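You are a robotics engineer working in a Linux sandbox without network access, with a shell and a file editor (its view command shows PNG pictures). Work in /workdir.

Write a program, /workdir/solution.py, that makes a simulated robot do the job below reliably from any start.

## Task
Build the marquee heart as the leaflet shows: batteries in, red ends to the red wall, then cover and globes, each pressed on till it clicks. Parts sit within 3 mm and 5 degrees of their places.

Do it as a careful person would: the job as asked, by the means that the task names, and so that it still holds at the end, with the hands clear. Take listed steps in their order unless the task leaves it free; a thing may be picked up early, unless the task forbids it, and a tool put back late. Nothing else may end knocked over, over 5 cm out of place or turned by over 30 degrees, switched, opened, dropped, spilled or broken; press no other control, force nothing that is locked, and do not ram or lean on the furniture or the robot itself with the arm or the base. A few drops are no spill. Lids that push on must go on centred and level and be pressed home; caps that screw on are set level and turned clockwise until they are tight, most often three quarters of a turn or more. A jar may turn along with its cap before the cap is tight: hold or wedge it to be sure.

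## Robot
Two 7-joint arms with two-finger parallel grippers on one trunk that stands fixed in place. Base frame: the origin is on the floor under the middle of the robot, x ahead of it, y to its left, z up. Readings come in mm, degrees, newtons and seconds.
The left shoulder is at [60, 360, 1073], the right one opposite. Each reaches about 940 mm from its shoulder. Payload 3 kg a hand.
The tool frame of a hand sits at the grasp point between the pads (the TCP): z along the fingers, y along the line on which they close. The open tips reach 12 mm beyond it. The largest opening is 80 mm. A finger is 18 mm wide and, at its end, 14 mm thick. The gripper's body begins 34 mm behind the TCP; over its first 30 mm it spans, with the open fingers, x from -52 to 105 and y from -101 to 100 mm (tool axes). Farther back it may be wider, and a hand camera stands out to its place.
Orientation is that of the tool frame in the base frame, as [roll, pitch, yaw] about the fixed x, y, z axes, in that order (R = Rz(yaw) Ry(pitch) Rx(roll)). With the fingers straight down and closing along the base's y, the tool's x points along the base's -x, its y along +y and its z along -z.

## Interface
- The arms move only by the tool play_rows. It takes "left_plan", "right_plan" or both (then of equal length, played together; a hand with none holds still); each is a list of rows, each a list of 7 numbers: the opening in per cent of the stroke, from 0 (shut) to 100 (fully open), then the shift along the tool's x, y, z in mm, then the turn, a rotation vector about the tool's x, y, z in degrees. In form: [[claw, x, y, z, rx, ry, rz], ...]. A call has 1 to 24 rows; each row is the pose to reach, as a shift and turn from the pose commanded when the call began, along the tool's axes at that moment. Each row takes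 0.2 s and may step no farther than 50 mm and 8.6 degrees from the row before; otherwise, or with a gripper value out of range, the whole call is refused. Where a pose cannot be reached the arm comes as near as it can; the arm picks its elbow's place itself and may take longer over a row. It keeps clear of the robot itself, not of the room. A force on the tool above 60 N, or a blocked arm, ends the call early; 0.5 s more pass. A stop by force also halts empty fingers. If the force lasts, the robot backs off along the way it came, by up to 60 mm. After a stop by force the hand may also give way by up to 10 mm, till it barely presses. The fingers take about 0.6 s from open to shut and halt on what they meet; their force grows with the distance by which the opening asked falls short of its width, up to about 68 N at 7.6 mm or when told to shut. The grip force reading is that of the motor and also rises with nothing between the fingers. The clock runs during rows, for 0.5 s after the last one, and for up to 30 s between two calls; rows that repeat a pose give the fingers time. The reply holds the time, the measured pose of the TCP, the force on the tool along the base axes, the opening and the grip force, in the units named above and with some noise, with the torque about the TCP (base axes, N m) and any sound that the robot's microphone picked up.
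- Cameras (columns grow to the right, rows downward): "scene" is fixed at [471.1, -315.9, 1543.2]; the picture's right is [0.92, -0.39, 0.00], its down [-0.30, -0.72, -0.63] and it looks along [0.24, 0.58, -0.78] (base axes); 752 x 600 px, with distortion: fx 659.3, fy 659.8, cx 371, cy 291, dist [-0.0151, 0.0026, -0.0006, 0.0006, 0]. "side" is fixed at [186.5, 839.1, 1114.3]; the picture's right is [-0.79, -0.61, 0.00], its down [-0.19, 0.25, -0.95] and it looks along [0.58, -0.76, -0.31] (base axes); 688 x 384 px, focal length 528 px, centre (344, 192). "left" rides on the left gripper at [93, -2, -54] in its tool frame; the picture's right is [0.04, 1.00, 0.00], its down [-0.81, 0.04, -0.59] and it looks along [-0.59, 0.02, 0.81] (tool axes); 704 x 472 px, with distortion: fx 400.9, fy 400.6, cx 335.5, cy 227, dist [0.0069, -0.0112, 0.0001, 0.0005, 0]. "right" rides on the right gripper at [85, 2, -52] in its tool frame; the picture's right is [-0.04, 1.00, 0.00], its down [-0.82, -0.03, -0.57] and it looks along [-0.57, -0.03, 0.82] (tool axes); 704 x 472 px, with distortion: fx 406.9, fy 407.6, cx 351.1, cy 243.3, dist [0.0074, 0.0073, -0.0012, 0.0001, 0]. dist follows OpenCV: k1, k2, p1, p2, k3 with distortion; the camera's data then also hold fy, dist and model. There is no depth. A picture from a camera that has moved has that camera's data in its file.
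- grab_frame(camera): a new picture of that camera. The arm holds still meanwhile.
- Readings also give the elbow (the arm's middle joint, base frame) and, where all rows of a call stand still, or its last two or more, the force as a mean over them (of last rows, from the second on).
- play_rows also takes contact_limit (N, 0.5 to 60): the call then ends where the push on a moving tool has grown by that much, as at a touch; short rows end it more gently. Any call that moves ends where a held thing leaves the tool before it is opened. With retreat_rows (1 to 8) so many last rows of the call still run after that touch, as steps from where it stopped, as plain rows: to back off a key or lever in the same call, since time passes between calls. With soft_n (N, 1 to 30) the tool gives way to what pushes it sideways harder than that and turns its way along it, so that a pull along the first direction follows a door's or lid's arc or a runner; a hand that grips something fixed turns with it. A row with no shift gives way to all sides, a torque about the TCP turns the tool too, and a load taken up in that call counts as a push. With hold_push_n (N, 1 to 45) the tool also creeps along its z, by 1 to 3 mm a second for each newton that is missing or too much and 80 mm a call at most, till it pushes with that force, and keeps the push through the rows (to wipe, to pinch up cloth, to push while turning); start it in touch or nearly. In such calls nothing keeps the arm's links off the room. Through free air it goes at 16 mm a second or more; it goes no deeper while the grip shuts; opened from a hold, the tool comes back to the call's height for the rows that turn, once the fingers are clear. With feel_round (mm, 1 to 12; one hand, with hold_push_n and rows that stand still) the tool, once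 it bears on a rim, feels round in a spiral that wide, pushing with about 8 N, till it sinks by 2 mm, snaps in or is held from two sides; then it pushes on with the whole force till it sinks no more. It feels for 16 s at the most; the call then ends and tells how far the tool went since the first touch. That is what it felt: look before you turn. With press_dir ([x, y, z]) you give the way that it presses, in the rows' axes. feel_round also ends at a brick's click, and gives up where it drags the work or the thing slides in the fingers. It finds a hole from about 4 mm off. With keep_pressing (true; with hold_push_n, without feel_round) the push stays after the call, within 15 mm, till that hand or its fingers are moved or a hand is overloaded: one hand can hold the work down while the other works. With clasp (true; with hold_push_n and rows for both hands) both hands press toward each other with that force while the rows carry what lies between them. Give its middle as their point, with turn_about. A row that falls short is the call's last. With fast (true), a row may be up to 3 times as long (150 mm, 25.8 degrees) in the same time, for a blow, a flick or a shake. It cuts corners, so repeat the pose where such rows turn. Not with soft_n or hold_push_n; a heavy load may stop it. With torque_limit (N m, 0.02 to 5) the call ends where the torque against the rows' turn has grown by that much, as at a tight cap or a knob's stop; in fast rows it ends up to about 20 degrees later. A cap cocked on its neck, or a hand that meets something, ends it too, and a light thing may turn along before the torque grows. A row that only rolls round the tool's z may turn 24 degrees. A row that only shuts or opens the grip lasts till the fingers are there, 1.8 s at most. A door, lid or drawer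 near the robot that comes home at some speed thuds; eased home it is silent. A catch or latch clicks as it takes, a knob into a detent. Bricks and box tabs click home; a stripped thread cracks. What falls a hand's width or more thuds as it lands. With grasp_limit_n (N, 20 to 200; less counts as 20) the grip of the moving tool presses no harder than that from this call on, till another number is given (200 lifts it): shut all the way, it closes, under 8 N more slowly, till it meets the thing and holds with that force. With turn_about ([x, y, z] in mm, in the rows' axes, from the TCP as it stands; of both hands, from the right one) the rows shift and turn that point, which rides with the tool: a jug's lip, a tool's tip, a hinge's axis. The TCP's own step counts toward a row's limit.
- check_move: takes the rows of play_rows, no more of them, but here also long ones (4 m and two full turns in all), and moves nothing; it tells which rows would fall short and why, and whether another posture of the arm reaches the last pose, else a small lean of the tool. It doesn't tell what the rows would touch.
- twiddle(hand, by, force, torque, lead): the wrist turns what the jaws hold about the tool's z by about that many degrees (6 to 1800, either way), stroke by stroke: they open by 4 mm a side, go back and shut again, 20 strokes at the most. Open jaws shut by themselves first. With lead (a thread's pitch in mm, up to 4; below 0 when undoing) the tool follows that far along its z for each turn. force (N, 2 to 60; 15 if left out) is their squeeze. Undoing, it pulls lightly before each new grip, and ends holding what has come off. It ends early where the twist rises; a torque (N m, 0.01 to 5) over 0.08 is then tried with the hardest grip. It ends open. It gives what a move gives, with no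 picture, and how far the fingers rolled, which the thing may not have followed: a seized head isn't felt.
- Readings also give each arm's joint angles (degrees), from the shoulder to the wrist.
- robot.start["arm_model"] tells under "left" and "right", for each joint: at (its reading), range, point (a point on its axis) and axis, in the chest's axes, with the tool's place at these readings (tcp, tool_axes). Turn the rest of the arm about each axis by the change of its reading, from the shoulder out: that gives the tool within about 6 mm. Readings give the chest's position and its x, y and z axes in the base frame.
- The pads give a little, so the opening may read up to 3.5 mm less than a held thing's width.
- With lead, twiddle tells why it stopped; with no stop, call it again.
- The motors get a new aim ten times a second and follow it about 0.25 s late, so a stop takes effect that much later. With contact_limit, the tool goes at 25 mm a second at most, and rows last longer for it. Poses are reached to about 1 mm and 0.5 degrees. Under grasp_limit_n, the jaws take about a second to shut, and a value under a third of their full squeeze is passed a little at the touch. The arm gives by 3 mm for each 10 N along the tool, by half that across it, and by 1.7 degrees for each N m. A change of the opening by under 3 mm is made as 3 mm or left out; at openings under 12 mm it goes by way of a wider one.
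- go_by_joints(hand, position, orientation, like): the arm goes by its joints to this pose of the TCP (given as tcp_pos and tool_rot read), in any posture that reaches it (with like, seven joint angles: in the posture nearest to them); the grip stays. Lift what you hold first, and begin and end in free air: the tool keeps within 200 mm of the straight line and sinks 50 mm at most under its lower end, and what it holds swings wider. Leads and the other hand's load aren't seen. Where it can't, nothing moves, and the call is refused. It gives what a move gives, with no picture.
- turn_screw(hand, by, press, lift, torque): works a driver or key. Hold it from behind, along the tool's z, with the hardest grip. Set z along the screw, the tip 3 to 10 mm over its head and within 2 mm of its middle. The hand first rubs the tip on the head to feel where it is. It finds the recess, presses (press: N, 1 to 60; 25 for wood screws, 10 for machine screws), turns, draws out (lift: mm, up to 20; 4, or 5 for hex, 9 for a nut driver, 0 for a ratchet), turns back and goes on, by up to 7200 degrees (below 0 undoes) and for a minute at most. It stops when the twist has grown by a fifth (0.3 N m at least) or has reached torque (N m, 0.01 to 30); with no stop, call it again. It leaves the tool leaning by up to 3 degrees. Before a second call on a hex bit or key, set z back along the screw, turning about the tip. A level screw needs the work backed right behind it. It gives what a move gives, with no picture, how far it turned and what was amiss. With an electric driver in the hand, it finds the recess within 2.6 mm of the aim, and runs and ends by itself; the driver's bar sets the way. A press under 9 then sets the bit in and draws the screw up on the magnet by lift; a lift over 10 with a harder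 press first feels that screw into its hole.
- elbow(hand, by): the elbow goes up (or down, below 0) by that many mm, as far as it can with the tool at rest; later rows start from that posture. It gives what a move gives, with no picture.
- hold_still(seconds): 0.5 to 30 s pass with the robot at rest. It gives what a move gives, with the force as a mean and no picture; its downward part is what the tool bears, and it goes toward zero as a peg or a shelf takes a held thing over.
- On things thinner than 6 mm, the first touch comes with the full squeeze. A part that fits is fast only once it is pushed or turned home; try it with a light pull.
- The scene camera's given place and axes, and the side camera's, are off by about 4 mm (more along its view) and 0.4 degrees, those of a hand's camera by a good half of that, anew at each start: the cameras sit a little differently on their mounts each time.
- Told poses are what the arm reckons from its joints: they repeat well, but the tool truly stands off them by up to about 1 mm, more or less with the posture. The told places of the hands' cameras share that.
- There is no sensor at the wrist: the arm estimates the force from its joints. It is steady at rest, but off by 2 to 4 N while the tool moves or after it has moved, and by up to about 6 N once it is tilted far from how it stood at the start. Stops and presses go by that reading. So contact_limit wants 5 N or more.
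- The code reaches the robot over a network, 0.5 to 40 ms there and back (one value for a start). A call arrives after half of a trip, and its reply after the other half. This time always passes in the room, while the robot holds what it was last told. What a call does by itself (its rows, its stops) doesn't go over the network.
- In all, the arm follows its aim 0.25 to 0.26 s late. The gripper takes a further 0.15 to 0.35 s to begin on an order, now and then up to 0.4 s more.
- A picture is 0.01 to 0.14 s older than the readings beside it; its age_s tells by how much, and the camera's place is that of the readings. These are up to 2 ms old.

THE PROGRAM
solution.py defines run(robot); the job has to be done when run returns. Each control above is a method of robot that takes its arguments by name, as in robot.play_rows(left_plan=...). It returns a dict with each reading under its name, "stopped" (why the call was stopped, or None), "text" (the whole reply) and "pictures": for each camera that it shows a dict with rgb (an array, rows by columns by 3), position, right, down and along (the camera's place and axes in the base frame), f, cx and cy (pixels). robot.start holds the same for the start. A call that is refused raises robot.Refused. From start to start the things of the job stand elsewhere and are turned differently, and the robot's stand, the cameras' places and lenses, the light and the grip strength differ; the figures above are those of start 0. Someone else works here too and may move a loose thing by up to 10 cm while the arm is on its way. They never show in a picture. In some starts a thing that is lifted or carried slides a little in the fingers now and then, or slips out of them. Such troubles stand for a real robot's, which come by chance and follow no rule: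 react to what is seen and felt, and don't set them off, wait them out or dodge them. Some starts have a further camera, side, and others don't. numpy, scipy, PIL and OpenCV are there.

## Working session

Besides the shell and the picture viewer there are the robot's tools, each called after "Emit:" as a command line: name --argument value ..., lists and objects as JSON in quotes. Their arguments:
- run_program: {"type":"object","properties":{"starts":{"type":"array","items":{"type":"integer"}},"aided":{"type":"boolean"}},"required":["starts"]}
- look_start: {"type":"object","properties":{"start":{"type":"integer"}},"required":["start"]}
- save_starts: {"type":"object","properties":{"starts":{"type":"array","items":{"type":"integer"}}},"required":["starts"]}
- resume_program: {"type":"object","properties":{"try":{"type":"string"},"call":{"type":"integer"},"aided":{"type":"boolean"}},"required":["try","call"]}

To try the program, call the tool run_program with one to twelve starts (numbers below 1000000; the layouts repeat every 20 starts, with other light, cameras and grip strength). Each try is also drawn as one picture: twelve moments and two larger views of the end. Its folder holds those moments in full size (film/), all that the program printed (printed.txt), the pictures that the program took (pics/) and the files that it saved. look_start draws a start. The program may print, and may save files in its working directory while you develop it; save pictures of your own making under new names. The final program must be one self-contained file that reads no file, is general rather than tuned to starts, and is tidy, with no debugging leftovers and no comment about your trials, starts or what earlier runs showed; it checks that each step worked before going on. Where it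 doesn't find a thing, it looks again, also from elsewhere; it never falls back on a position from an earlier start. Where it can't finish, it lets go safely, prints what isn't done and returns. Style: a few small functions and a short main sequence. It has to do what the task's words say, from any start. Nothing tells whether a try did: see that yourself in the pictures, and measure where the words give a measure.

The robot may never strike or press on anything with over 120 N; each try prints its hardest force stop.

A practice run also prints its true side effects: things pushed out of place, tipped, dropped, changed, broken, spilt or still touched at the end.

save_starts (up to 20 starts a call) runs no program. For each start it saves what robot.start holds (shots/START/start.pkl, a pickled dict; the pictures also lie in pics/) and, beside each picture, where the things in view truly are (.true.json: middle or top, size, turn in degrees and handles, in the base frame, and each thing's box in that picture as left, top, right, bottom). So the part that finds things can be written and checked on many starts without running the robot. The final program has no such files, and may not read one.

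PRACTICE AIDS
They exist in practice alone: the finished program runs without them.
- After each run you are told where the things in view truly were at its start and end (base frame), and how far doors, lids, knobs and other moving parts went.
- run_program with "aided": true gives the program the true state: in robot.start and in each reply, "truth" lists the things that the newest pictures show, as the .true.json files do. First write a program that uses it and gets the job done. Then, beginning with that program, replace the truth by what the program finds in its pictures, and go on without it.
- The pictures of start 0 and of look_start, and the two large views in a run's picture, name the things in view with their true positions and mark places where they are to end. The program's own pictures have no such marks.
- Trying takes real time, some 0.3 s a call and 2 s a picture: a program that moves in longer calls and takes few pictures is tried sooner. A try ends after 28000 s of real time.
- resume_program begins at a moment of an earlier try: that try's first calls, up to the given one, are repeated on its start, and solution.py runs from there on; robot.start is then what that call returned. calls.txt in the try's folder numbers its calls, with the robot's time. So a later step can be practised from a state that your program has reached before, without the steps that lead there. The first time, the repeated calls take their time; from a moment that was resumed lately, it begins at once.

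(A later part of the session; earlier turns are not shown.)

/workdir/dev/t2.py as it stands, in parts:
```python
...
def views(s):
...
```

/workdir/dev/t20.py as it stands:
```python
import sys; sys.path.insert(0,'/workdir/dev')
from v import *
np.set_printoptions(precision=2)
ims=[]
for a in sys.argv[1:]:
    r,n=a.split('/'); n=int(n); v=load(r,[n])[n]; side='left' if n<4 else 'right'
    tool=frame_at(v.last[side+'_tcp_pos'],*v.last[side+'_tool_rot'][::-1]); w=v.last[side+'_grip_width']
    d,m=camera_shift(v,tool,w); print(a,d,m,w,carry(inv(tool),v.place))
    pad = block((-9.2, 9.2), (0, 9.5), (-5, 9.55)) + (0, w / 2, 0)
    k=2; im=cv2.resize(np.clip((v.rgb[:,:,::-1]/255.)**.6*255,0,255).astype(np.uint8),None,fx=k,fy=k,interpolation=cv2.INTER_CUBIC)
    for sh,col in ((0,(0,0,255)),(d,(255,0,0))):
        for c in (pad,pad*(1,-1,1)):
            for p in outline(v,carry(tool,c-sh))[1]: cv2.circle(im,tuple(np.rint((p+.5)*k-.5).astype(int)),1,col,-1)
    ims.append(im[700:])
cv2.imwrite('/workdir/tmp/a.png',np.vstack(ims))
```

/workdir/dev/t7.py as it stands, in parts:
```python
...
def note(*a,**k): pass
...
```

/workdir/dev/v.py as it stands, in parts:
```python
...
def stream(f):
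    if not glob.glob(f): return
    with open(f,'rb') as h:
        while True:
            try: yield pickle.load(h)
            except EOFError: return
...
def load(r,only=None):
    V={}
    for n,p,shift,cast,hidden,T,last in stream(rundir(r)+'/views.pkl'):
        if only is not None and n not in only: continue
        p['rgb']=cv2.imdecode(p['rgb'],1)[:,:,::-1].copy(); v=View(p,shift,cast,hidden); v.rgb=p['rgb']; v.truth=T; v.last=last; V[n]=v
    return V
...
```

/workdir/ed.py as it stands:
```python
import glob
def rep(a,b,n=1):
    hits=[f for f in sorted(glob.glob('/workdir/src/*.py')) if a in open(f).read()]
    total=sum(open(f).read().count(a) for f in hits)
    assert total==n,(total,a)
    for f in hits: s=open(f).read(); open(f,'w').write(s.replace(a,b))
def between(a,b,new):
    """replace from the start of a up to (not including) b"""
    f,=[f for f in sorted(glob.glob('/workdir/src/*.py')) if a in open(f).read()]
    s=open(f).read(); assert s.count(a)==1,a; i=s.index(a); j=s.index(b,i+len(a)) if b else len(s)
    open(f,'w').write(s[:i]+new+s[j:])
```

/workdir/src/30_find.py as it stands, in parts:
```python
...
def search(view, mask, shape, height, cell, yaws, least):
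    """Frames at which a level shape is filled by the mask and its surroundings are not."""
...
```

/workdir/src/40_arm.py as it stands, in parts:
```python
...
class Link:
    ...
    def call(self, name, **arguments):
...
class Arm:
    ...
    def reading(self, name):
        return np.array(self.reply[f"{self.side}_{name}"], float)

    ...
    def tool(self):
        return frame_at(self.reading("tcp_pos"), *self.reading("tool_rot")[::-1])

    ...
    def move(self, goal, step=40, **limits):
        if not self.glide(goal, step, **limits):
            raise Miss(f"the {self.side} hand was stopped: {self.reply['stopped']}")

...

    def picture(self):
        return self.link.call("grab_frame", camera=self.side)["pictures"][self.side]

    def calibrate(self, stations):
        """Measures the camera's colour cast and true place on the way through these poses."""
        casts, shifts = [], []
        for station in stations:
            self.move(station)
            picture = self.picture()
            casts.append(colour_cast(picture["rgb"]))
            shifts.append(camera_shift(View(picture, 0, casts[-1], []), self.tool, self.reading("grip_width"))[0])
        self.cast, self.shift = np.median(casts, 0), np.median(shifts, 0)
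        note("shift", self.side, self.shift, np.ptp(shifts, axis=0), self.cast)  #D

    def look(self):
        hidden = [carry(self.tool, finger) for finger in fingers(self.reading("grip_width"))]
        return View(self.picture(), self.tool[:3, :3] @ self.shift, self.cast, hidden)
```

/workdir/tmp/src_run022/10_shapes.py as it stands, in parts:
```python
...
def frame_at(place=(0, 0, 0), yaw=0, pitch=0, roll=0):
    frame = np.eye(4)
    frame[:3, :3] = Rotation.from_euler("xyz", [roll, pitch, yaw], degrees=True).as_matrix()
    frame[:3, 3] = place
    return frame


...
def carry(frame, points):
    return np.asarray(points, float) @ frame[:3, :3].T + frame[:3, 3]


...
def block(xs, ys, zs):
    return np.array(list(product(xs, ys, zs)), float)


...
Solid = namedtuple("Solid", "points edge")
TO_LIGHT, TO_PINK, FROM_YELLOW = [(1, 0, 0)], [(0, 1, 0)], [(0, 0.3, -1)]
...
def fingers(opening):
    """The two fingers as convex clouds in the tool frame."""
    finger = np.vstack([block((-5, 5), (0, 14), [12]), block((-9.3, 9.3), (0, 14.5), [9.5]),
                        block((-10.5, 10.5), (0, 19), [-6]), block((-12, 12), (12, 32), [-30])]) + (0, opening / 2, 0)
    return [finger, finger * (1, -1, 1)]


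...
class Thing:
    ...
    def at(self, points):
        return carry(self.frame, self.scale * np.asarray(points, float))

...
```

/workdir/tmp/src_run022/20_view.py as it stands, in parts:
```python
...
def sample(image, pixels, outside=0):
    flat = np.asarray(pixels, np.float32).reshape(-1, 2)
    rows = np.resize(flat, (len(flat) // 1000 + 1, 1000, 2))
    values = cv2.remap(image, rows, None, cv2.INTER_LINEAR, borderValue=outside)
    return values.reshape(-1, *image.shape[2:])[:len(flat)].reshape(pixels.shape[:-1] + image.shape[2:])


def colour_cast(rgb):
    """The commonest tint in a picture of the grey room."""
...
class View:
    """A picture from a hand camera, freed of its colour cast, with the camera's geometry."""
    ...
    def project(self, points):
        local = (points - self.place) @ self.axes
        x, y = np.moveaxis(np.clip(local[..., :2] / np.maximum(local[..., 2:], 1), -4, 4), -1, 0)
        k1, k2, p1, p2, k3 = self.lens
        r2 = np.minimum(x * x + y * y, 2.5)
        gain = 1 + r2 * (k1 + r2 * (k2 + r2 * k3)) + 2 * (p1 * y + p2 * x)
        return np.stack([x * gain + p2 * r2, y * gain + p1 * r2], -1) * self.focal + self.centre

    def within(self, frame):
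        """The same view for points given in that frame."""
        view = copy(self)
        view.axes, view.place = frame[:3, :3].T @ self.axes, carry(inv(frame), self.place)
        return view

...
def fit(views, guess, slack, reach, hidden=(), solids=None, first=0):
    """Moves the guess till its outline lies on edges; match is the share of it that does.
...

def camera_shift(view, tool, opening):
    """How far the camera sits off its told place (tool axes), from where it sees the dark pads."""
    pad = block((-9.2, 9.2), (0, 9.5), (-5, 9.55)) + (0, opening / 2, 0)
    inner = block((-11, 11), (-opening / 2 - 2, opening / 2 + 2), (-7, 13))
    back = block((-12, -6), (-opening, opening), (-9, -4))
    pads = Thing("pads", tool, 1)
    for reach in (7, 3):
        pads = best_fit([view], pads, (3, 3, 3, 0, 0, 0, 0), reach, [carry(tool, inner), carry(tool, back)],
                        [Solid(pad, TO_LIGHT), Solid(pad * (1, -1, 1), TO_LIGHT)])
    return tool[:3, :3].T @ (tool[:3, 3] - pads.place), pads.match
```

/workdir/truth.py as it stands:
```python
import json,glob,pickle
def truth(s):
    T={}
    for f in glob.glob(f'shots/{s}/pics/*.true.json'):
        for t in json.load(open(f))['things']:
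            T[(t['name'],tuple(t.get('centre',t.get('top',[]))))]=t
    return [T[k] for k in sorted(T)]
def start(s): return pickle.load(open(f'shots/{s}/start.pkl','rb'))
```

```bash
cd /workdir && sed -n '/^c4[0-7] /p' runs/034_start238/moves.txt | cut -c1-260; echo; grep -v survey runs/034_start239/notes.txt | sed -n 1,48p | cut -c1-170; sed -n '/^c3[0-3] /p;/^c4[7-9] /p;/^c50 /p' runs/034_start239/moves.txt | cut -c1-220; python3 dev/v.py 034_start238 3 0.7 15:1n 20:1n 39:1n
```

```text
c40 t58.9 r 1 [0.00 0.00 0.00 0.00 0.00 0.00 0.00]  -> [680.8 46.2 765.9] [179.7 -0.30 -88.0] [-1.30 -0.90 1.30] 12.7 j7 -50.1  
c41 t60.0 r 3 [0.00 0.10 0.10 -20.0 0.00 0.00 0.00]  -> [680.4 45.4 785.7] [179.7 -0.30 -88.0] [-1.10 -0.50 -1.40] 12.7 j7 -50.2  
c42 t61.4 r 4 [0.00 0.33 0.33 -62.6 0.00 0.00 0.00]  -> [680.8 46.0 849.0] [179.7 -0.20 -88.0] [-2.1 -1.30 -1.40] 12.7 j7 -50.6  
c43 t65.5 r 17 [0.00 217.9 -19.8 1.40 0.71 0.38 -121.6]  -> [708.3 -171.3 847.7] [-179.9 -0.50 33.3] [-2.7 -1.9 -0.40] 0.00 j7 -176.9 stopped in row 17 (right hand): the held thing left the tool; the commanded pose is now the measured one 
c44 t66.2 r 1 [0.00 -0.00 0.00 0.00 0.00 0.00 0.00]  -> [708.3 -171.2 847.7] [-179.9 -0.50 33.3] [-2.7 -1.7 -0.40] 0.00 j7 -176.9  
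c45 t67.5 r 1 [100.0 0.00 0.00 0.00 0.00 0.00 0.00]  -> [708.3 -171.2 847.7] [-179.9 -0.50 33.3] [-2.8 -1.9 -0.50] 79.9 j7 -176.9  
c46 t69.4 r 7 [100.0 0.44 -0.09 -50.0 0.00 0.00 0.00]  -> [708.1 -171.3 897.4] [-179.9 -0.50 33.3] [-1.8 -0.60 -1.00] 79.9 j7 -178.5  

c8 t9 shift left [-0.75 0.94 1.28] [0.28 0.26 0.48] [0.95 1.00 1.06]
c14 t16 shift right [0.10 0.79 2.3] [4.3 4.6 3.1] [0.95 1.00 1.02]
c21 t28 measured heart[793.2 -51.0 734.7] y-129.1 m0.95 s1.022 red 0  #8 #9
c23 t34 == battery 1 right 6.9 [[142.4 680.8] [150.8 689.3]] -12.0
c26 t42 near battery[681.7 136.1 750.2] y-103.9 m0.98 #11
c28 t43 pick battery[681.9 136.8 749.5] y-104.2 m0.78 -1.30 1.00 #11 #12
c33 t48 MISS the right hand falls short
c40 t67 == battery 1 right 7.4 [[144.8 654.0] [151.0 691.7]] -12.0
c43 t74 near battery[640.3 144.7 749.9] y-103.9 m0.99 #15
c45 t75 pick battery[640.4 146.0 749.5] y-103.9 m0.66 -1.8 1.00 #15 #16
c50 t81 MISS the right hand falls short
c57 t102 == battery 1 right 7.3 [[144.7 653.0] [150.9 691.4]] -12.0
c60 t108 near battery[640.2 144.4 750.2] y-103.7 m0.99 #19
c62 t110 pick battery[640.2 146.2 749.3] y-103.2 m0.59 -2.3 1.00 #19 #20
c66 t115 width 12.8 14.0
c71 t120 held [0.59 0.08 9.5] [-0.21 0.08 -0.97] battery[809.4 -64.7 802.5] y-129.3 m1.00 tilt 0.00 12.7  #21
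c71 t120 heart heart[797.6 -46.0 736.5] y-128.9 m0.92 s1.022 [1.20 6.9 1.8] #21
c73 t121 held [0.53 -0.13 9.0] [-0.06 -0.22 -0.42] battery[810.9 -57.0 777.7] y-128.7 m0.98 tilt 0.00 12.7  #22
c73 t121 heart heart[797.5 -46.2 736.7] y-129.0 m0.84 s1.022 [-0.12 -0.18 0.18] #22
c76 t124 goal [810.0 -58.1 768.2] rest -0.90  [0.00 0.00 0.00]
c78 t127 press 5.4/0 5.4/5 NOCLICK eased [-0.90 -0.50]
c80 t129 press 5.4/5 4.9/12 3.5/18 NOCLICK eased [0.30 0.10]
c88 t142 heart heart[790.0 -50.8 735.3] y-129.2 m0.96 s1.022 [-7.4 -4.6 -1.41] #23
c88 t142 after battery[801.6 -60.2 756.7] y-129.2 m0.79 [-1.9 1.6 -1.15] right lean 12.0 6.9 694.3 #23
c100 t156 press 7.8/-0 7.7/6 7.6/15 7.5/22 4.6/24 4.5/32 4.4/39 4.4/46 4.3/52 NOCLICK eased [-1.00 -0.70]
c106 t164 heart heart[791.4 -50.5 735.9] y-129.2 m0.97 s1.022 [1.36 0.34 0.63] #24
c106 t164 after battery[802.4 -61.7 756.4] y-129.2 m0.67 [-2.4 -0.27 -2.1] right lean 12.0 6.8 686.0 #24
c112 t170 press 4.0/6 4.0/13 3.9/19 snap eased [0.10 0.00]
c114 t174 after snap
c114 t174 == battery 2 right 6.1 [[142.2 678.0] [152.7 674.0]] -12.0
c118 t180 near battery[679.4 135.4 750.6] y-103.4 m0.98 #25
c120 t181 pick battery[679.5 135.3 750.6] y-103.4 m0.97 -0.20 1.00 #25 #26
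c126 t188 width 12.7 14.0
c131 t193 held [0.46 -0.17 9.2] [-0.07 -0.17 -0.13] battery[784.6 -44.1 804.1] y-129.3 m0.97 tilt 0.00 12.7  #27
c131 t193 heart heart[797.6 -46.1 736.2] y-129.1 m0.95 s1.022 [6.2 4.4 0.33] #27
c134 t195 held [0.45 -0.13 9.0] [-0.02 0.04 -0.17] battery[789.6 -39.4 775.9] y-129.3 m1.00 tilt 0.00 12.7  #28
c134 t195 heart heart[797.2 -46.3 736.6] y-129.0 m0.90 s1.022 [-0.37 -0.19 0.35] #28
c137 t198 goal [788.0 -40.6 768.0] rest 0.10  [0.00 0.00 0.00]
c146 t211 heart heart[792.8 -51.3 735.8] y-129.1 m0.94 s1.022 [-4.5 -5.0 -0.74] #29
c146 t211 after battery[783.9 -44.0 764.8] y-129.1 m0.85 [-0.63 0.51 6.4] right lean 8.0 8.7 693.6 #29
c157 t223 press 7.8/-0 7.7/5 6.8/11 6.4/19 3.8/24 3.7/32 3.7/39 2.9/44 snap eased [-1.40 1.20]
c159 t228 after snap
c159 t228 == cover right 2.3 [[-6.8 479.6] [61.9 686.0]] 22.0
c163 t232 near cover[669.0 -286.7 745.6] y103.5 m0.88 #30
c165 t234 pick cover[670.7 -286.1 746.9] y103.6 m0.83 1.31 0.99 #30 #31
c171 t241 width 64.2 63.8
c176 t246 held [-0.06 -0.04 9.2] [-0.23 -0.04 -0.69] cover[795.2 -53.2 804.3] y50.9 m1.00 tilt 0.00 64.2  #32
c176 t246 heart heart[793.5 -49.1 734.3] y-129.1 m0.97 s1.022 [0.75 2.1 -1.6] #32
c30 t46.1 r 6 [27.5 5.1 -0.09 29.0 0.31 0.10 0.06] {'contact_limit': 12} -> [681.6 135.6 759.6] [-179.9 12.0 -104.0] [-0.20 -2.0 3.5] 22.0 j7 -47.8  
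c31 t46.9 r 1 [27.5 0.91 -0.03 1.8 -0.07 0.00 0.15]  -> [682.0 135.9 759.6] [-179.9 12.0 -104.0] [-1.20 -2.1 5.3] 22.1 j7 -47.8  
c32 t47.6 r 1 [27.5 1.29 0.28 1.7 -0.07 0.00 0.15]  -> [682.0 135.8 759.6] [-179.9 12.2 -104.4] [0.10 0.20 7.4] 22.1 j7 -47.6  
c33 t48.3 r 1 [27.5 1.21 0.30 1.7 -0.15 0.20 -0.24]  -> [682.0 135.8 759.6] [179.9 12.2 -104.4] [0.90 1.6 9.7] 22.1 j7 -47.6  
c47 t78.8 r 6 [27.5 4.3 0.48 27.7 0.02 -0.10 0.10] {'contact_limit': 12} -> [639.9 144.6 759.6] [-180.0 12.0 -103.8] [-2.1 -2.2 4.1] 22.2 j7 -48.5  
c48 t79.5 r 1 [27.5 0.67 -0.17 1.9 0.02 0.00 0.10]  -> [640.3 144.9 759.6] [-180.0 12.0 -103.8] [-1.9 -1.30 6.3] 22.2 j7 -48.5  
c49 t80.2 r 1 [27.5 1.05 0.15 1.8 0.02 0.00 0.10]  -> [640.3 144.7 759.6] [-179.9 12.3 -104.2] [-1.20 -0.40 8.9] 22.2 j7 -48.3  
c50 t81.0 r 1 [27.5 0.87 0.19 1.8 -0.16 0.30 -0.30]  -> [640.4 144.7 759.6] [-179.9 12.1 -103.9] [-2.2 -1.00 12.3] 22.2 j7 -48.5  
```

View /workdir/tmp/a.png

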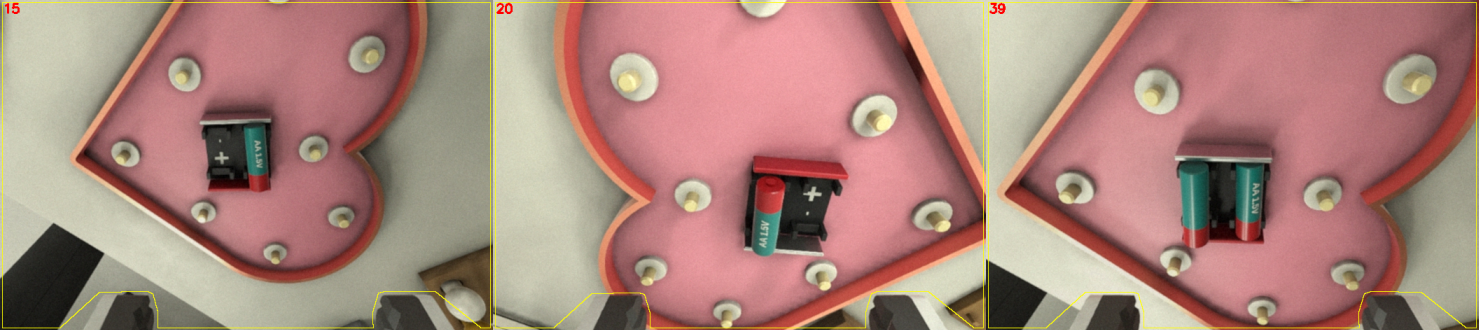

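```bash
cd /workdir && nproc && cp -r src tmp/src_run034 && python3 dev/t20.py 034_start239/4 034_start239/5 034_start239/6 034_start245/4 034_start245/5 034_start245/6
```

```text
2
034_start239/4 [-0.07 -1.34  2.33] 1.0 80.0 [ 91.82  -6.16 -50.07]
034_start239/5 [ 4.25  0.79 -0.35] 0.9782608695652174 80.0 [ 91.43  -6.33 -50.01]
034_start239/6 [0.09 3.22 2.8 ] 0.9629629629629629 80.0 [ 91.57  -6.37 -50.32]
034_start245/4 [-4.34  0.34  4.37] 0.9863013698630136 80.0 [ 87.88   0.97 -49.44]
034_start245/5 [-1.87  2.95  1.65] 0.9558823529411765 80.0 [ 88.85   0.73 -49.33]
034_start245/6 [-1.78  2.11  1.34] 0.855072463768116 80.0 [ 88.6    1.66 -49.42]
```

View /workdir/tmp/a.png

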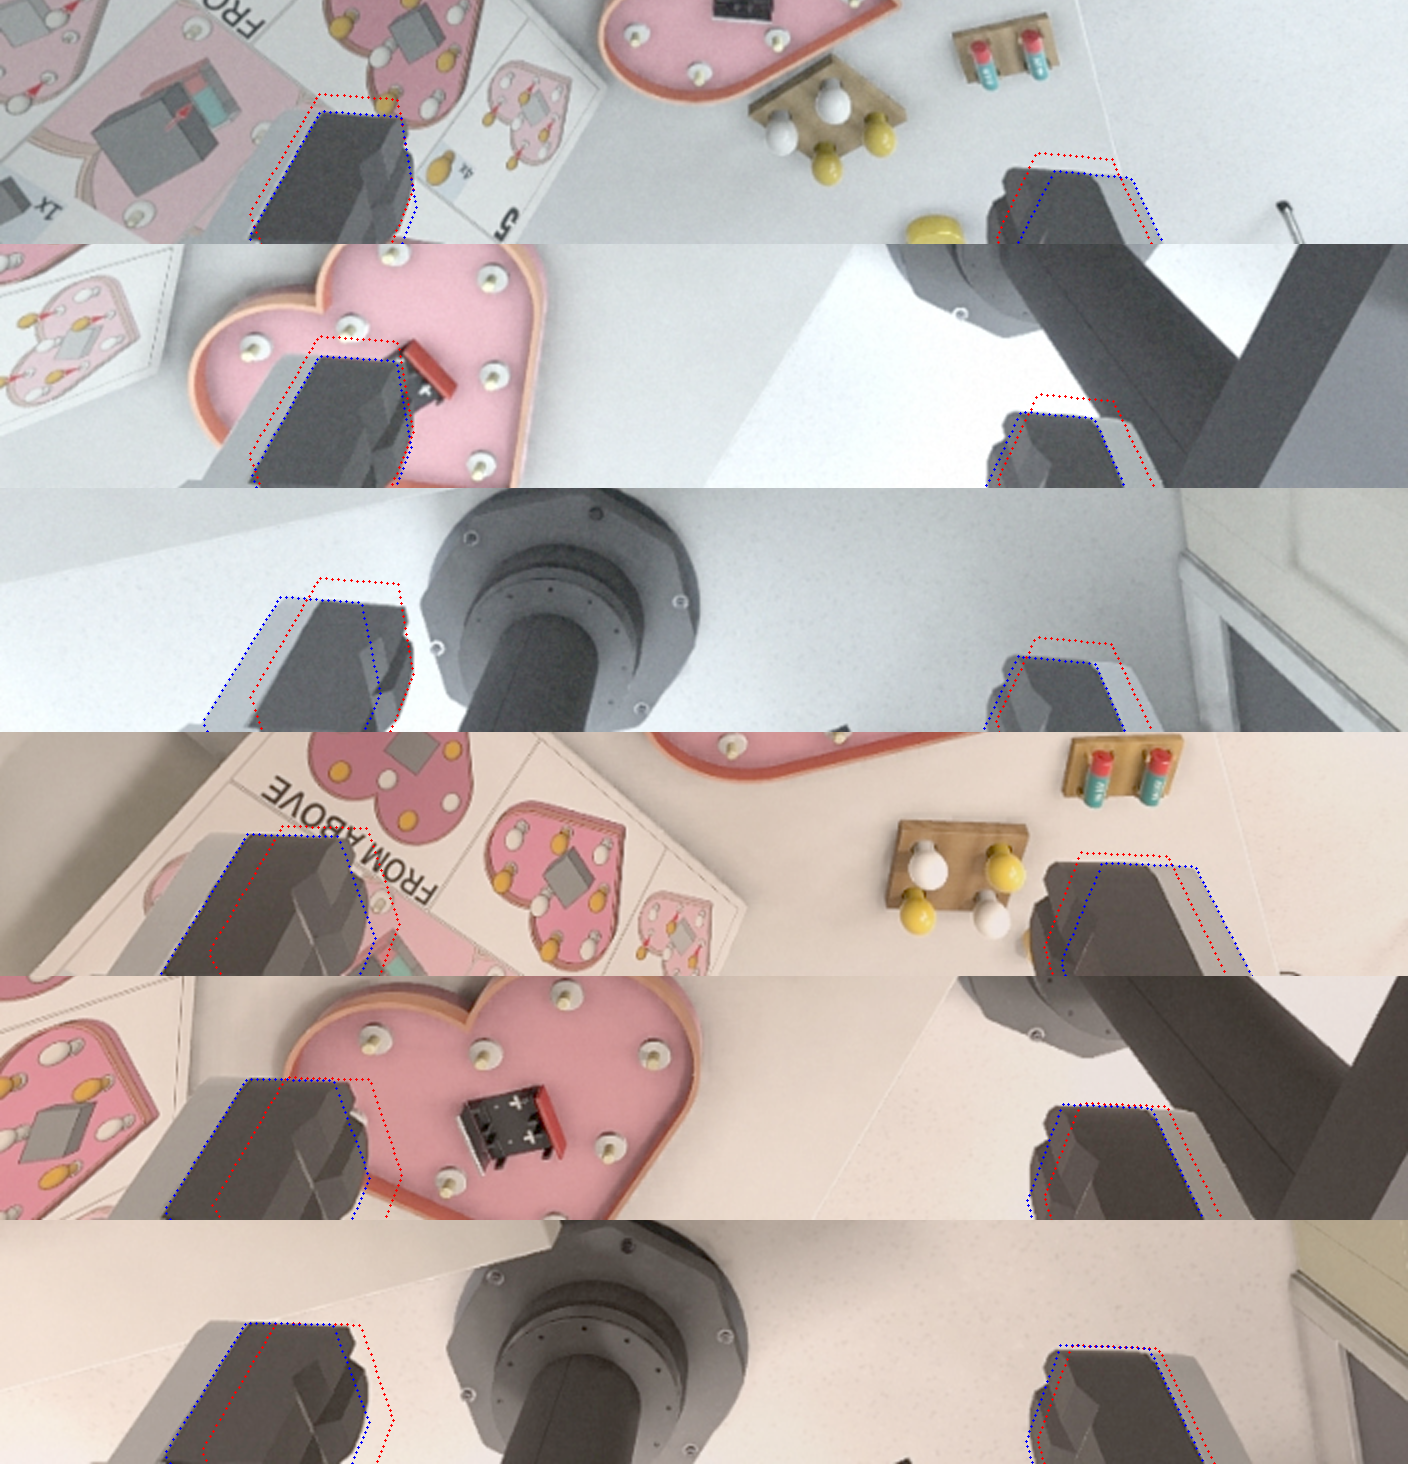

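```bash
cd /workdir && python3 - <<'E'
from ed import *
between('def camera_shift(', None, '''def camera_shift(views, opening):
    """How far the camera sits off its told place, from where it sees the dark pads (tool frame)."""
    def on_pads(points):
        return np.array([(points + (0, opening / 2, 0)) * (1, side, 1) for side in (1, -1)])

    def lightness(points):
        shifted = on_pads(points).reshape(-1, 3) - shifts[:, None]
        return np.mean([sample(np.log(view.light), view.project(shifted), 4.5).mean(1) for view in views], 0)

    shifts = block(*[np.arange(-10, 10.1, 0.8)] * 3)
    contrast = (lightness(block([9.2], (3, 5, 7), [10.5])) - lightness(block([9.2], (3, 5, 7), [8.5]))
                + lightness(block([9.2], [10.5], (3, 5, 7))) - lightness(block([9.2], (2, 5, 8.5), (3, 5, 7))))
    pads = Thing("pads", frame_at(-shifts[np.argmax(contrast - 0.01 * norm(shifts, axis=1))]), 1)
    solids = [Solid(pad, TO_LIGHT) for pad in on_pads(block((-9.2, 9.2), (0, 9.5), (-5, 9.55)))]
    ragged = [block((-11, 11), (-opening / 2 - 2, opening / 2 + 2), (-7, 13)), block((-12, -6), (-opening, opening), (-9, -4))]
    for reach in (2, 1):
        pads = fit(views, pads, (3, 3, 3, 0, 0, 0, 0), reach, [pads.at(cloud) for cloud in ragged], solids)
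    return -pads.place


''')
between('        casts, shifts = [], []', '    def look(self)', '''        casts, views = [], []
        for station in stations:
            self.move(station)
            picture = self.picture()
            casts.append(colour_cast(picture["rgb"]))
            views.append(View(picture, 0, casts[-1], []).within(self.tool))
        self.cast, self.shift = np.median(casts, 0), camera_shift(views, self.reading("grip_width"))
        note("shift", self.side, self.shift, [0], self.cast)  #D

''')
rep('''    def picture(self):
''','''    def picture(self):
        self.reply = self.link.call("hold_still", seconds=0.5)
''')
rep('''        hidden = [carry(self.tool, finger) for finger in fingers(self.reading("grip_width"))]
        return View(self.picture(), self.tool[:3, :3] @ self.shift, self.cast, hidden)''','''        picture = self.picture()
        hidden = [carry(self.tool, finger) for finger in fingers(self.reading("grip_width"))]
        return View(picture, self.tool[:3, :3] @ self.shift, self.cast, hidden)''')
E
cat > dev/t23.py <<'E'
import sys,re; sys.path.insert(0,'/workdir/dev')
from v import *
np.set_printoptions(precision=2)
D=[]
for d in sorted(sum((glob.glob(f'/workdir/runs/{r}*') for r in sys.argv[1:]),[])):
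    try: T=open(d+'/notes.txt').read()
    except: continue
    V={}
    for n,p,shift,cast,hidden,TT,last in stream(d+'/views.pkl'):
        if n>6: break
        p['rgb']=cv2.imdecode(p['rgb'],1)[:,:,::-1].copy(); side='left' if n<4 else 'right'
        V[n]=View(p,0,cast,[]).within(frame_at(last[side+'_tcp_pos'],*last[side+'_tool_rot'][::-1]))
    for side,ns in (('left',(1,2,3)),('right',(4,5,6))):
        old,ptp,_=[np.array([float(x) for x in g.split()]) for g in re.findall(r'\[([^]]*)\]',re.search(r'shift '+side+'.*',T)[0])]
        t=time.time(); new=camera_shift([V[n] for n in ns],80.); t=time.time()-t
        each=np.array([camera_shift([V[n]],80.) for n in ns])
        D.append(new-old)
        if norm(new-old)>.35 or np.ptp(each,axis=0).max()>.8: print(d[-12:],side,'old',old,ptp,'new',new,np.ptp(each,axis=0),'%.2fs'%t)
print(len(D),np.median(D,0))
E
python3 dev/t23.py 014 016 022 028 034
```

```text
014_start201 left old [-2.3 -1.3  1.7] [0.14 0.52 0.25] new [-2.32 -1.31  1.68] [7.65 5.44 6.46] 0.16s
014_start205 right old [ 0.8  2.1 -1.9] [0.22 0.49 0.42] new [ 1.09  1.89 -1.76] [0.25 0.5  0.23] 0.15s
014_start208 right old [ 2.5 -4.6 -4.9] [1.8  1.26 1.6 ] new [ 0.93 -3.5  -3.73] [0.21 0.22 0.42] 0.15s
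016_start215 left old [ 2.3  -0.94  0.48] [4.  1.9 3.2] new [ 2.33 -0.97 -0.14] [12.02  7.94 10.37] 0.14s
016_start217 left old [-2.    0.45  3.5 ] [0.11 0.5  0.25] new [-1.78  0.42  3.15] [0.11 0.5  0.13] 0.15s
016_start219 left old [0.83 0.27 1.8 ] [0.28 0.23 0.17] new [0.85 0.33 1.76] [10.88  6.29  8.28] 0.15s
016_start221 left old [ 3.5  -0.44 -1.7 ] [0.09 0.28 0.25] new [ 3.7  -0.59 -1.97] [0.09 0.29 0.23] 0.15s
022_start219 left old [0.71 0.37 1.6 ] [0.13 0.24 0.38] new [0.68 0.37 1.72] [10.61  6.14  8.59] 0.15s
022_start225 right old [-1.17 -0.26  1.5 ] [3.6 2.  2.6] new [-0.68 -0.22  1.26] [0.59 0.16 0.33] 0.14s
028_start201 left old [-2.3  -1.27  1.8 ] [0.16 0.2  0.3 ] new [-2.23 -1.26  1.71] [7.56 4.82 6.11] 0.14s
034_start238 right old [-1.24  1.8   1.5 ] [3.7 2.3 3.2] new [-0.92  1.92  1.28] [0.21 0.3  0.44] 0.14s
034_start239 right old [0.1  0.79 2.3 ] [4.3 4.6 3.1] new [ 4.02  0.7  -0.22] [0.35 0.11 0.49] 0.14s
034_start240 left old [ 2.1 -0.4 -2.5] [0.26 0.27 0.77] new [ 1.98 -0.48 -2.45] [0.28 0.27 0.81] 0.14s
034_start242 right old [ 4.6  4.5 -8.3] [2.3 1.6 1.2] new [ 2.56  3.31 -6.84] [0.07 0.28 0.41] 0.14s
034_start244 left old [ 1.7   1.43 -4.2 ] [0.33 0.43 0.98] new [ 2.07  1.52 -4.07] [0.32 0.45 0.4 ] 0.13s
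034_start245 right old [-1.9  2.1  1.7] [2.6 2.6 3. ] new [-0.86  2.73  0.93] [1.03 0.85 0.18] 0.13s
034_start247 right old [-3.   -1.15  1.31] [0.37 0.34 0.04] new [-2.64 -1.19  1.2 ] [0.38 0.34 0.03] 0.14s
034_start248 left old [ 0.66  0.76 -3.1 ] [0.43 0.33 0.24] new [ 0.95  0.56 -2.94] [0.43 0.31 0.33] 0.14s
112 [ 0.03 -0.    0.01]
```

```bash
cd /workdir && python3 - <<'E'
from ed import *
rep('''np.mean([sample(np.log(view.light), view.project(shifted), 4.5).mean(1) for view in views], 0)''','''np.max([sample(np.log(view.light), view.project(shifted), 4.5) for view in views], 0).mean(1)''')
E
sed -i 's/each=np.array(\[camera_shift(\[V\[n\]\],80.) for n in ns\])/each=np.array([camera_shift([V[m] for m in ns if m!=n],80.) for n in ns])/' dev/t23.py; python3 dev/t23.py 014 016 022 028 034; python3 - <<'E'
import sys; sys.path.insert(0,'/workdir/dev')
from v import *
R=[]
for d in glob.glob('shots/*/start.pkl'):
    st=pickle.load(open(d,'rb'))
    for h in ('left','right'):
        p=st['pictures'][h]; tool=frame_at(st[h+'_tcp_pos'],*st[h+'_tool_rot'][::-1]); v=View(p,0,np.ones(3),[]).within(tool)
        R.append((v.size[1]-v.project(np.array([(9.2,45,9.55),(9.2,-45,9.55)]))[:,1]).min())
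print(len(R),np.sort(R)[:12],np.mean(R),np.std(R))
E
```

```text
014_start205 right old [ 0.8  2.1 -1.9] [0.22 0.49 0.42] new [ 1.09  1.89 -1.76] [0.02 0.36 0.26] 0.14s
014_start208 right old [ 2.5 -4.6 -4.9] [1.8  1.26 1.6 ] new [ 0.93 -3.5  -3.73] [0.14 0.12 0.32] 0.13s
016_start215 left old [ 2.3  -0.94  0.48] [4.  1.9 3.2] new [ 2.33 -0.97 -0.14] [0.29 0.45 0.61] 0.12s
016_start217 left old [-2.    0.45  3.5 ] [0.11 0.5  0.25] new [-1.78  0.42  3.15] [0.34 0.15 0.37] 0.13s
016_start221 left old [ 3.5  -0.44 -1.7 ] [0.09 0.28 0.25] new [ 3.7  -0.59 -1.97] [0.23 0.21 0.39] 0.13s
022_start225 right old [-1.17 -0.26  1.5 ] [3.6 2.  2.6] new [-0.68 -0.22  1.26] [0.14 0.17 0.57] 0.12s
034_start238 right old [-1.24  1.8   1.5 ] [3.7 2.3 3.2] new [-0.92  1.93  1.28] [0.07 0.13 0.36] 0.13s
034_start239 right old [0.1  0.79 2.3 ] [4.3 4.6 3.1] new [ 4.02  0.7  -0.22] [0.23 0.09 0.2 ] 0.13s
034_start242 right old [ 4.6  4.5 -8.3] [2.3 1.6 1.2] new [ 2.56  3.31 -6.84] [0.24 0.2  0.13] 0.13s
034_start244 left old [ 1.7   1.43 -4.2 ] [0.33 0.43 0.98] new [ 2.07  1.52 -4.07] [0.34 0.29 0.16] 0.13s
034_start245 right old [-1.9  2.1  1.7] [2.6 2.6 3. ] new [-0.86  2.73  0.94] [0.31 0.21 0.64] 0.13s
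034_start247 right old [-3.   -1.15  1.31] [0.37 0.34 0.04] new [-2.64 -1.19  1.2 ] [0.2  0.01 0.18] 0.14s
034_start248 left old [ 0.66  0.76 -3.1 ] [0.43 0.33 0.24] new [ 0.95  0.56 -2.94] [0.36 0.24 0.26] 0.13s
112 [ 0.03 -0.    0.01]
86 [42.4 44.9 44.9 52.3 53.1 57.9 59.3 60.8 64.4 68.6 68.6 71.8] 97.51896327052202 25.183438320114995
```

```bash
cd /workdir && cat dev/m6.py; ls runs/015_start208/film | head -20; grep -h "MISS" runs/0{14,16,22,28,34}*/notes.txt | sed 's/^c[0-9]* t[0-9]* //' | cut -c1-90 | sort | uniq -c; grep -c "\*\* slid " runs/0{28,34}*/notes.txt | grep -v ":0"; grep -h "\*\* slid #" runs/0{28,34}*/notes.txt | cut -c1-200 | head -20; python3 -c "
from truth import *
st=start(0); print([(j['range']) for j in st['arm_model']['left']['joints']] if 'joints' in st['arm_model']['left'] else st['arm_model']['left'])"
```

```text
def run(robot):
    bench = Bench(robot)
    bench.wake(); bench.survey()
    for seat, (up, part_way) in zip(SEATS[3:], [(0, 0), (30, 0), (50, .15), (50, .5), (10, .02), (50, 0), (50, .8), (50, .3)]):
        part, plan = bench.choose(seat)
        arm = bench.pick(part, plan)
        arm.move(raised(arm.tool, up * .5))
        start = arm.tool
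        way = (plan.place - start)[:3, 3] * (1, 1, 0)
        arm.move(moved(start, way * max(part_way - .1, 0) + (0, 0, up * .5)))
        arm.opening = 60
        arm.glide(moved(arm.tool, way * min(part_way, .3) + (0, 0, 10)))
        arm.held = None
        arm.play([arm.tool] * 10)
        note("drop", seat.name, up, part_way, arm.tool[:3, 3], views=[bench.look_at(arm, arm.tool[:3, 3] * (1, 1, 0) + (0, 0, 750), 150)])
        print(seat.name, [(t['name'][0], t['centre'], t.get('tilt')) for t in _LOG['truth'] if 'globe' in t['name'] and t.get('tilt', 0) > 10])
    bench.survey()
    bench.leave()
00_0s.png
01_19s.png
02_32s.png
03_49s.png
04_67s.png
05_81s.png
06_98s.png
07_112s.png
08_135s.png
09_161s.png
10_179s.png
11_210s.png
      2 MISS the heart has moved
      1 MISS the jaws did not close on the part
      2 MISS the part does not click home
      4 MISS the part does not find its seat
      3 MISS the part has moved
     13 MISS the part is no longer there
      3 MISS the right hand falls short
      1 MISS the right hand was stopped: stopped in row 17 (right hand): the held thing left the t
      1 MISS the right hand was stopped: stopped in row 5 (right hand): the force on the tool chan
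runs/028_start234/notes.txt:1
runs/028_start235/notes.txt:2
runs/028_start236/notes.txt:1
runs/034_start239/notes.txt:1
c335 t408 held [0.65 0.06 5.2] [0.09 -0.50 0.30] gold[663.6 26.0 794.4] y36.1 m1.00 up[-0.24 0.27 10.0] tilt 2.3 25.4 ** slid #56
c204 t241 held [0.17 0.11 5.2] [0.21 0.11 0.32] white[826.7 98.2 836.1] y-11.3 m0.87 up[-0.29 0.25 10.0] tilt 2.2 27.2 ** slid #38
c208 t244 held [0.11 -0.01 4.9] [-0.06 -0.12 -0.33] white[826.2 101.1 807.3] y-11.2 m0.92 up[-0.15 0.77 10.0] tilt 4.2 27.2 ** slid #39
c260 t320 held [0.02 -0.38 5.4] [-0.07 -0.48 0.09] gold[696.3 -113.4 791.0] y-35.6 m0.96 up[0.01 0.39 10.0] tilt 2.2 26.2 ** slid #43
{'at': [-0.25, -4.24, -0.08, 129.22, 0.01, 54.99, -0.34], 'range': [[-164.0, 164.0], [-99.0, 99.0], [-164.0, 164.0], [6.0, 174.0], [-164.0, 164.0], [-33.0, 179.0], [-209.0, 119.0]], 'point': [[60.0, 360.0, 0.0], [60.0, 360.0, 0.0], [36.6, 359.9, 315.1], [118.9, 360.4, 321.2], [480.8, 362.4, 168.7], [480.8, 362.4, 168.7], [568.9, 362.9, 61.8]], 'axis': [[0.0, 0.0, -1.0], [-0.0043, 1.0, 0.0], [0.0739, 0.0003, -0.9973], [-0.0056, 1.0, -0.0001], [-0.8194, -0.0046, 0.5732], [-0.0058, 1.0, -0.0003], [-0.0005, 0.0003, 1.0]], 'slides': [False, False, False, False, False, False, False], 'tcp': [569.0, 362.8, -38.2], 'tool_axes': [[-1.0, 0.0001, -0.0005], [0.0001, 1.0, -0.0003], [0.0005, -0.0003, -1.0]]}
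```

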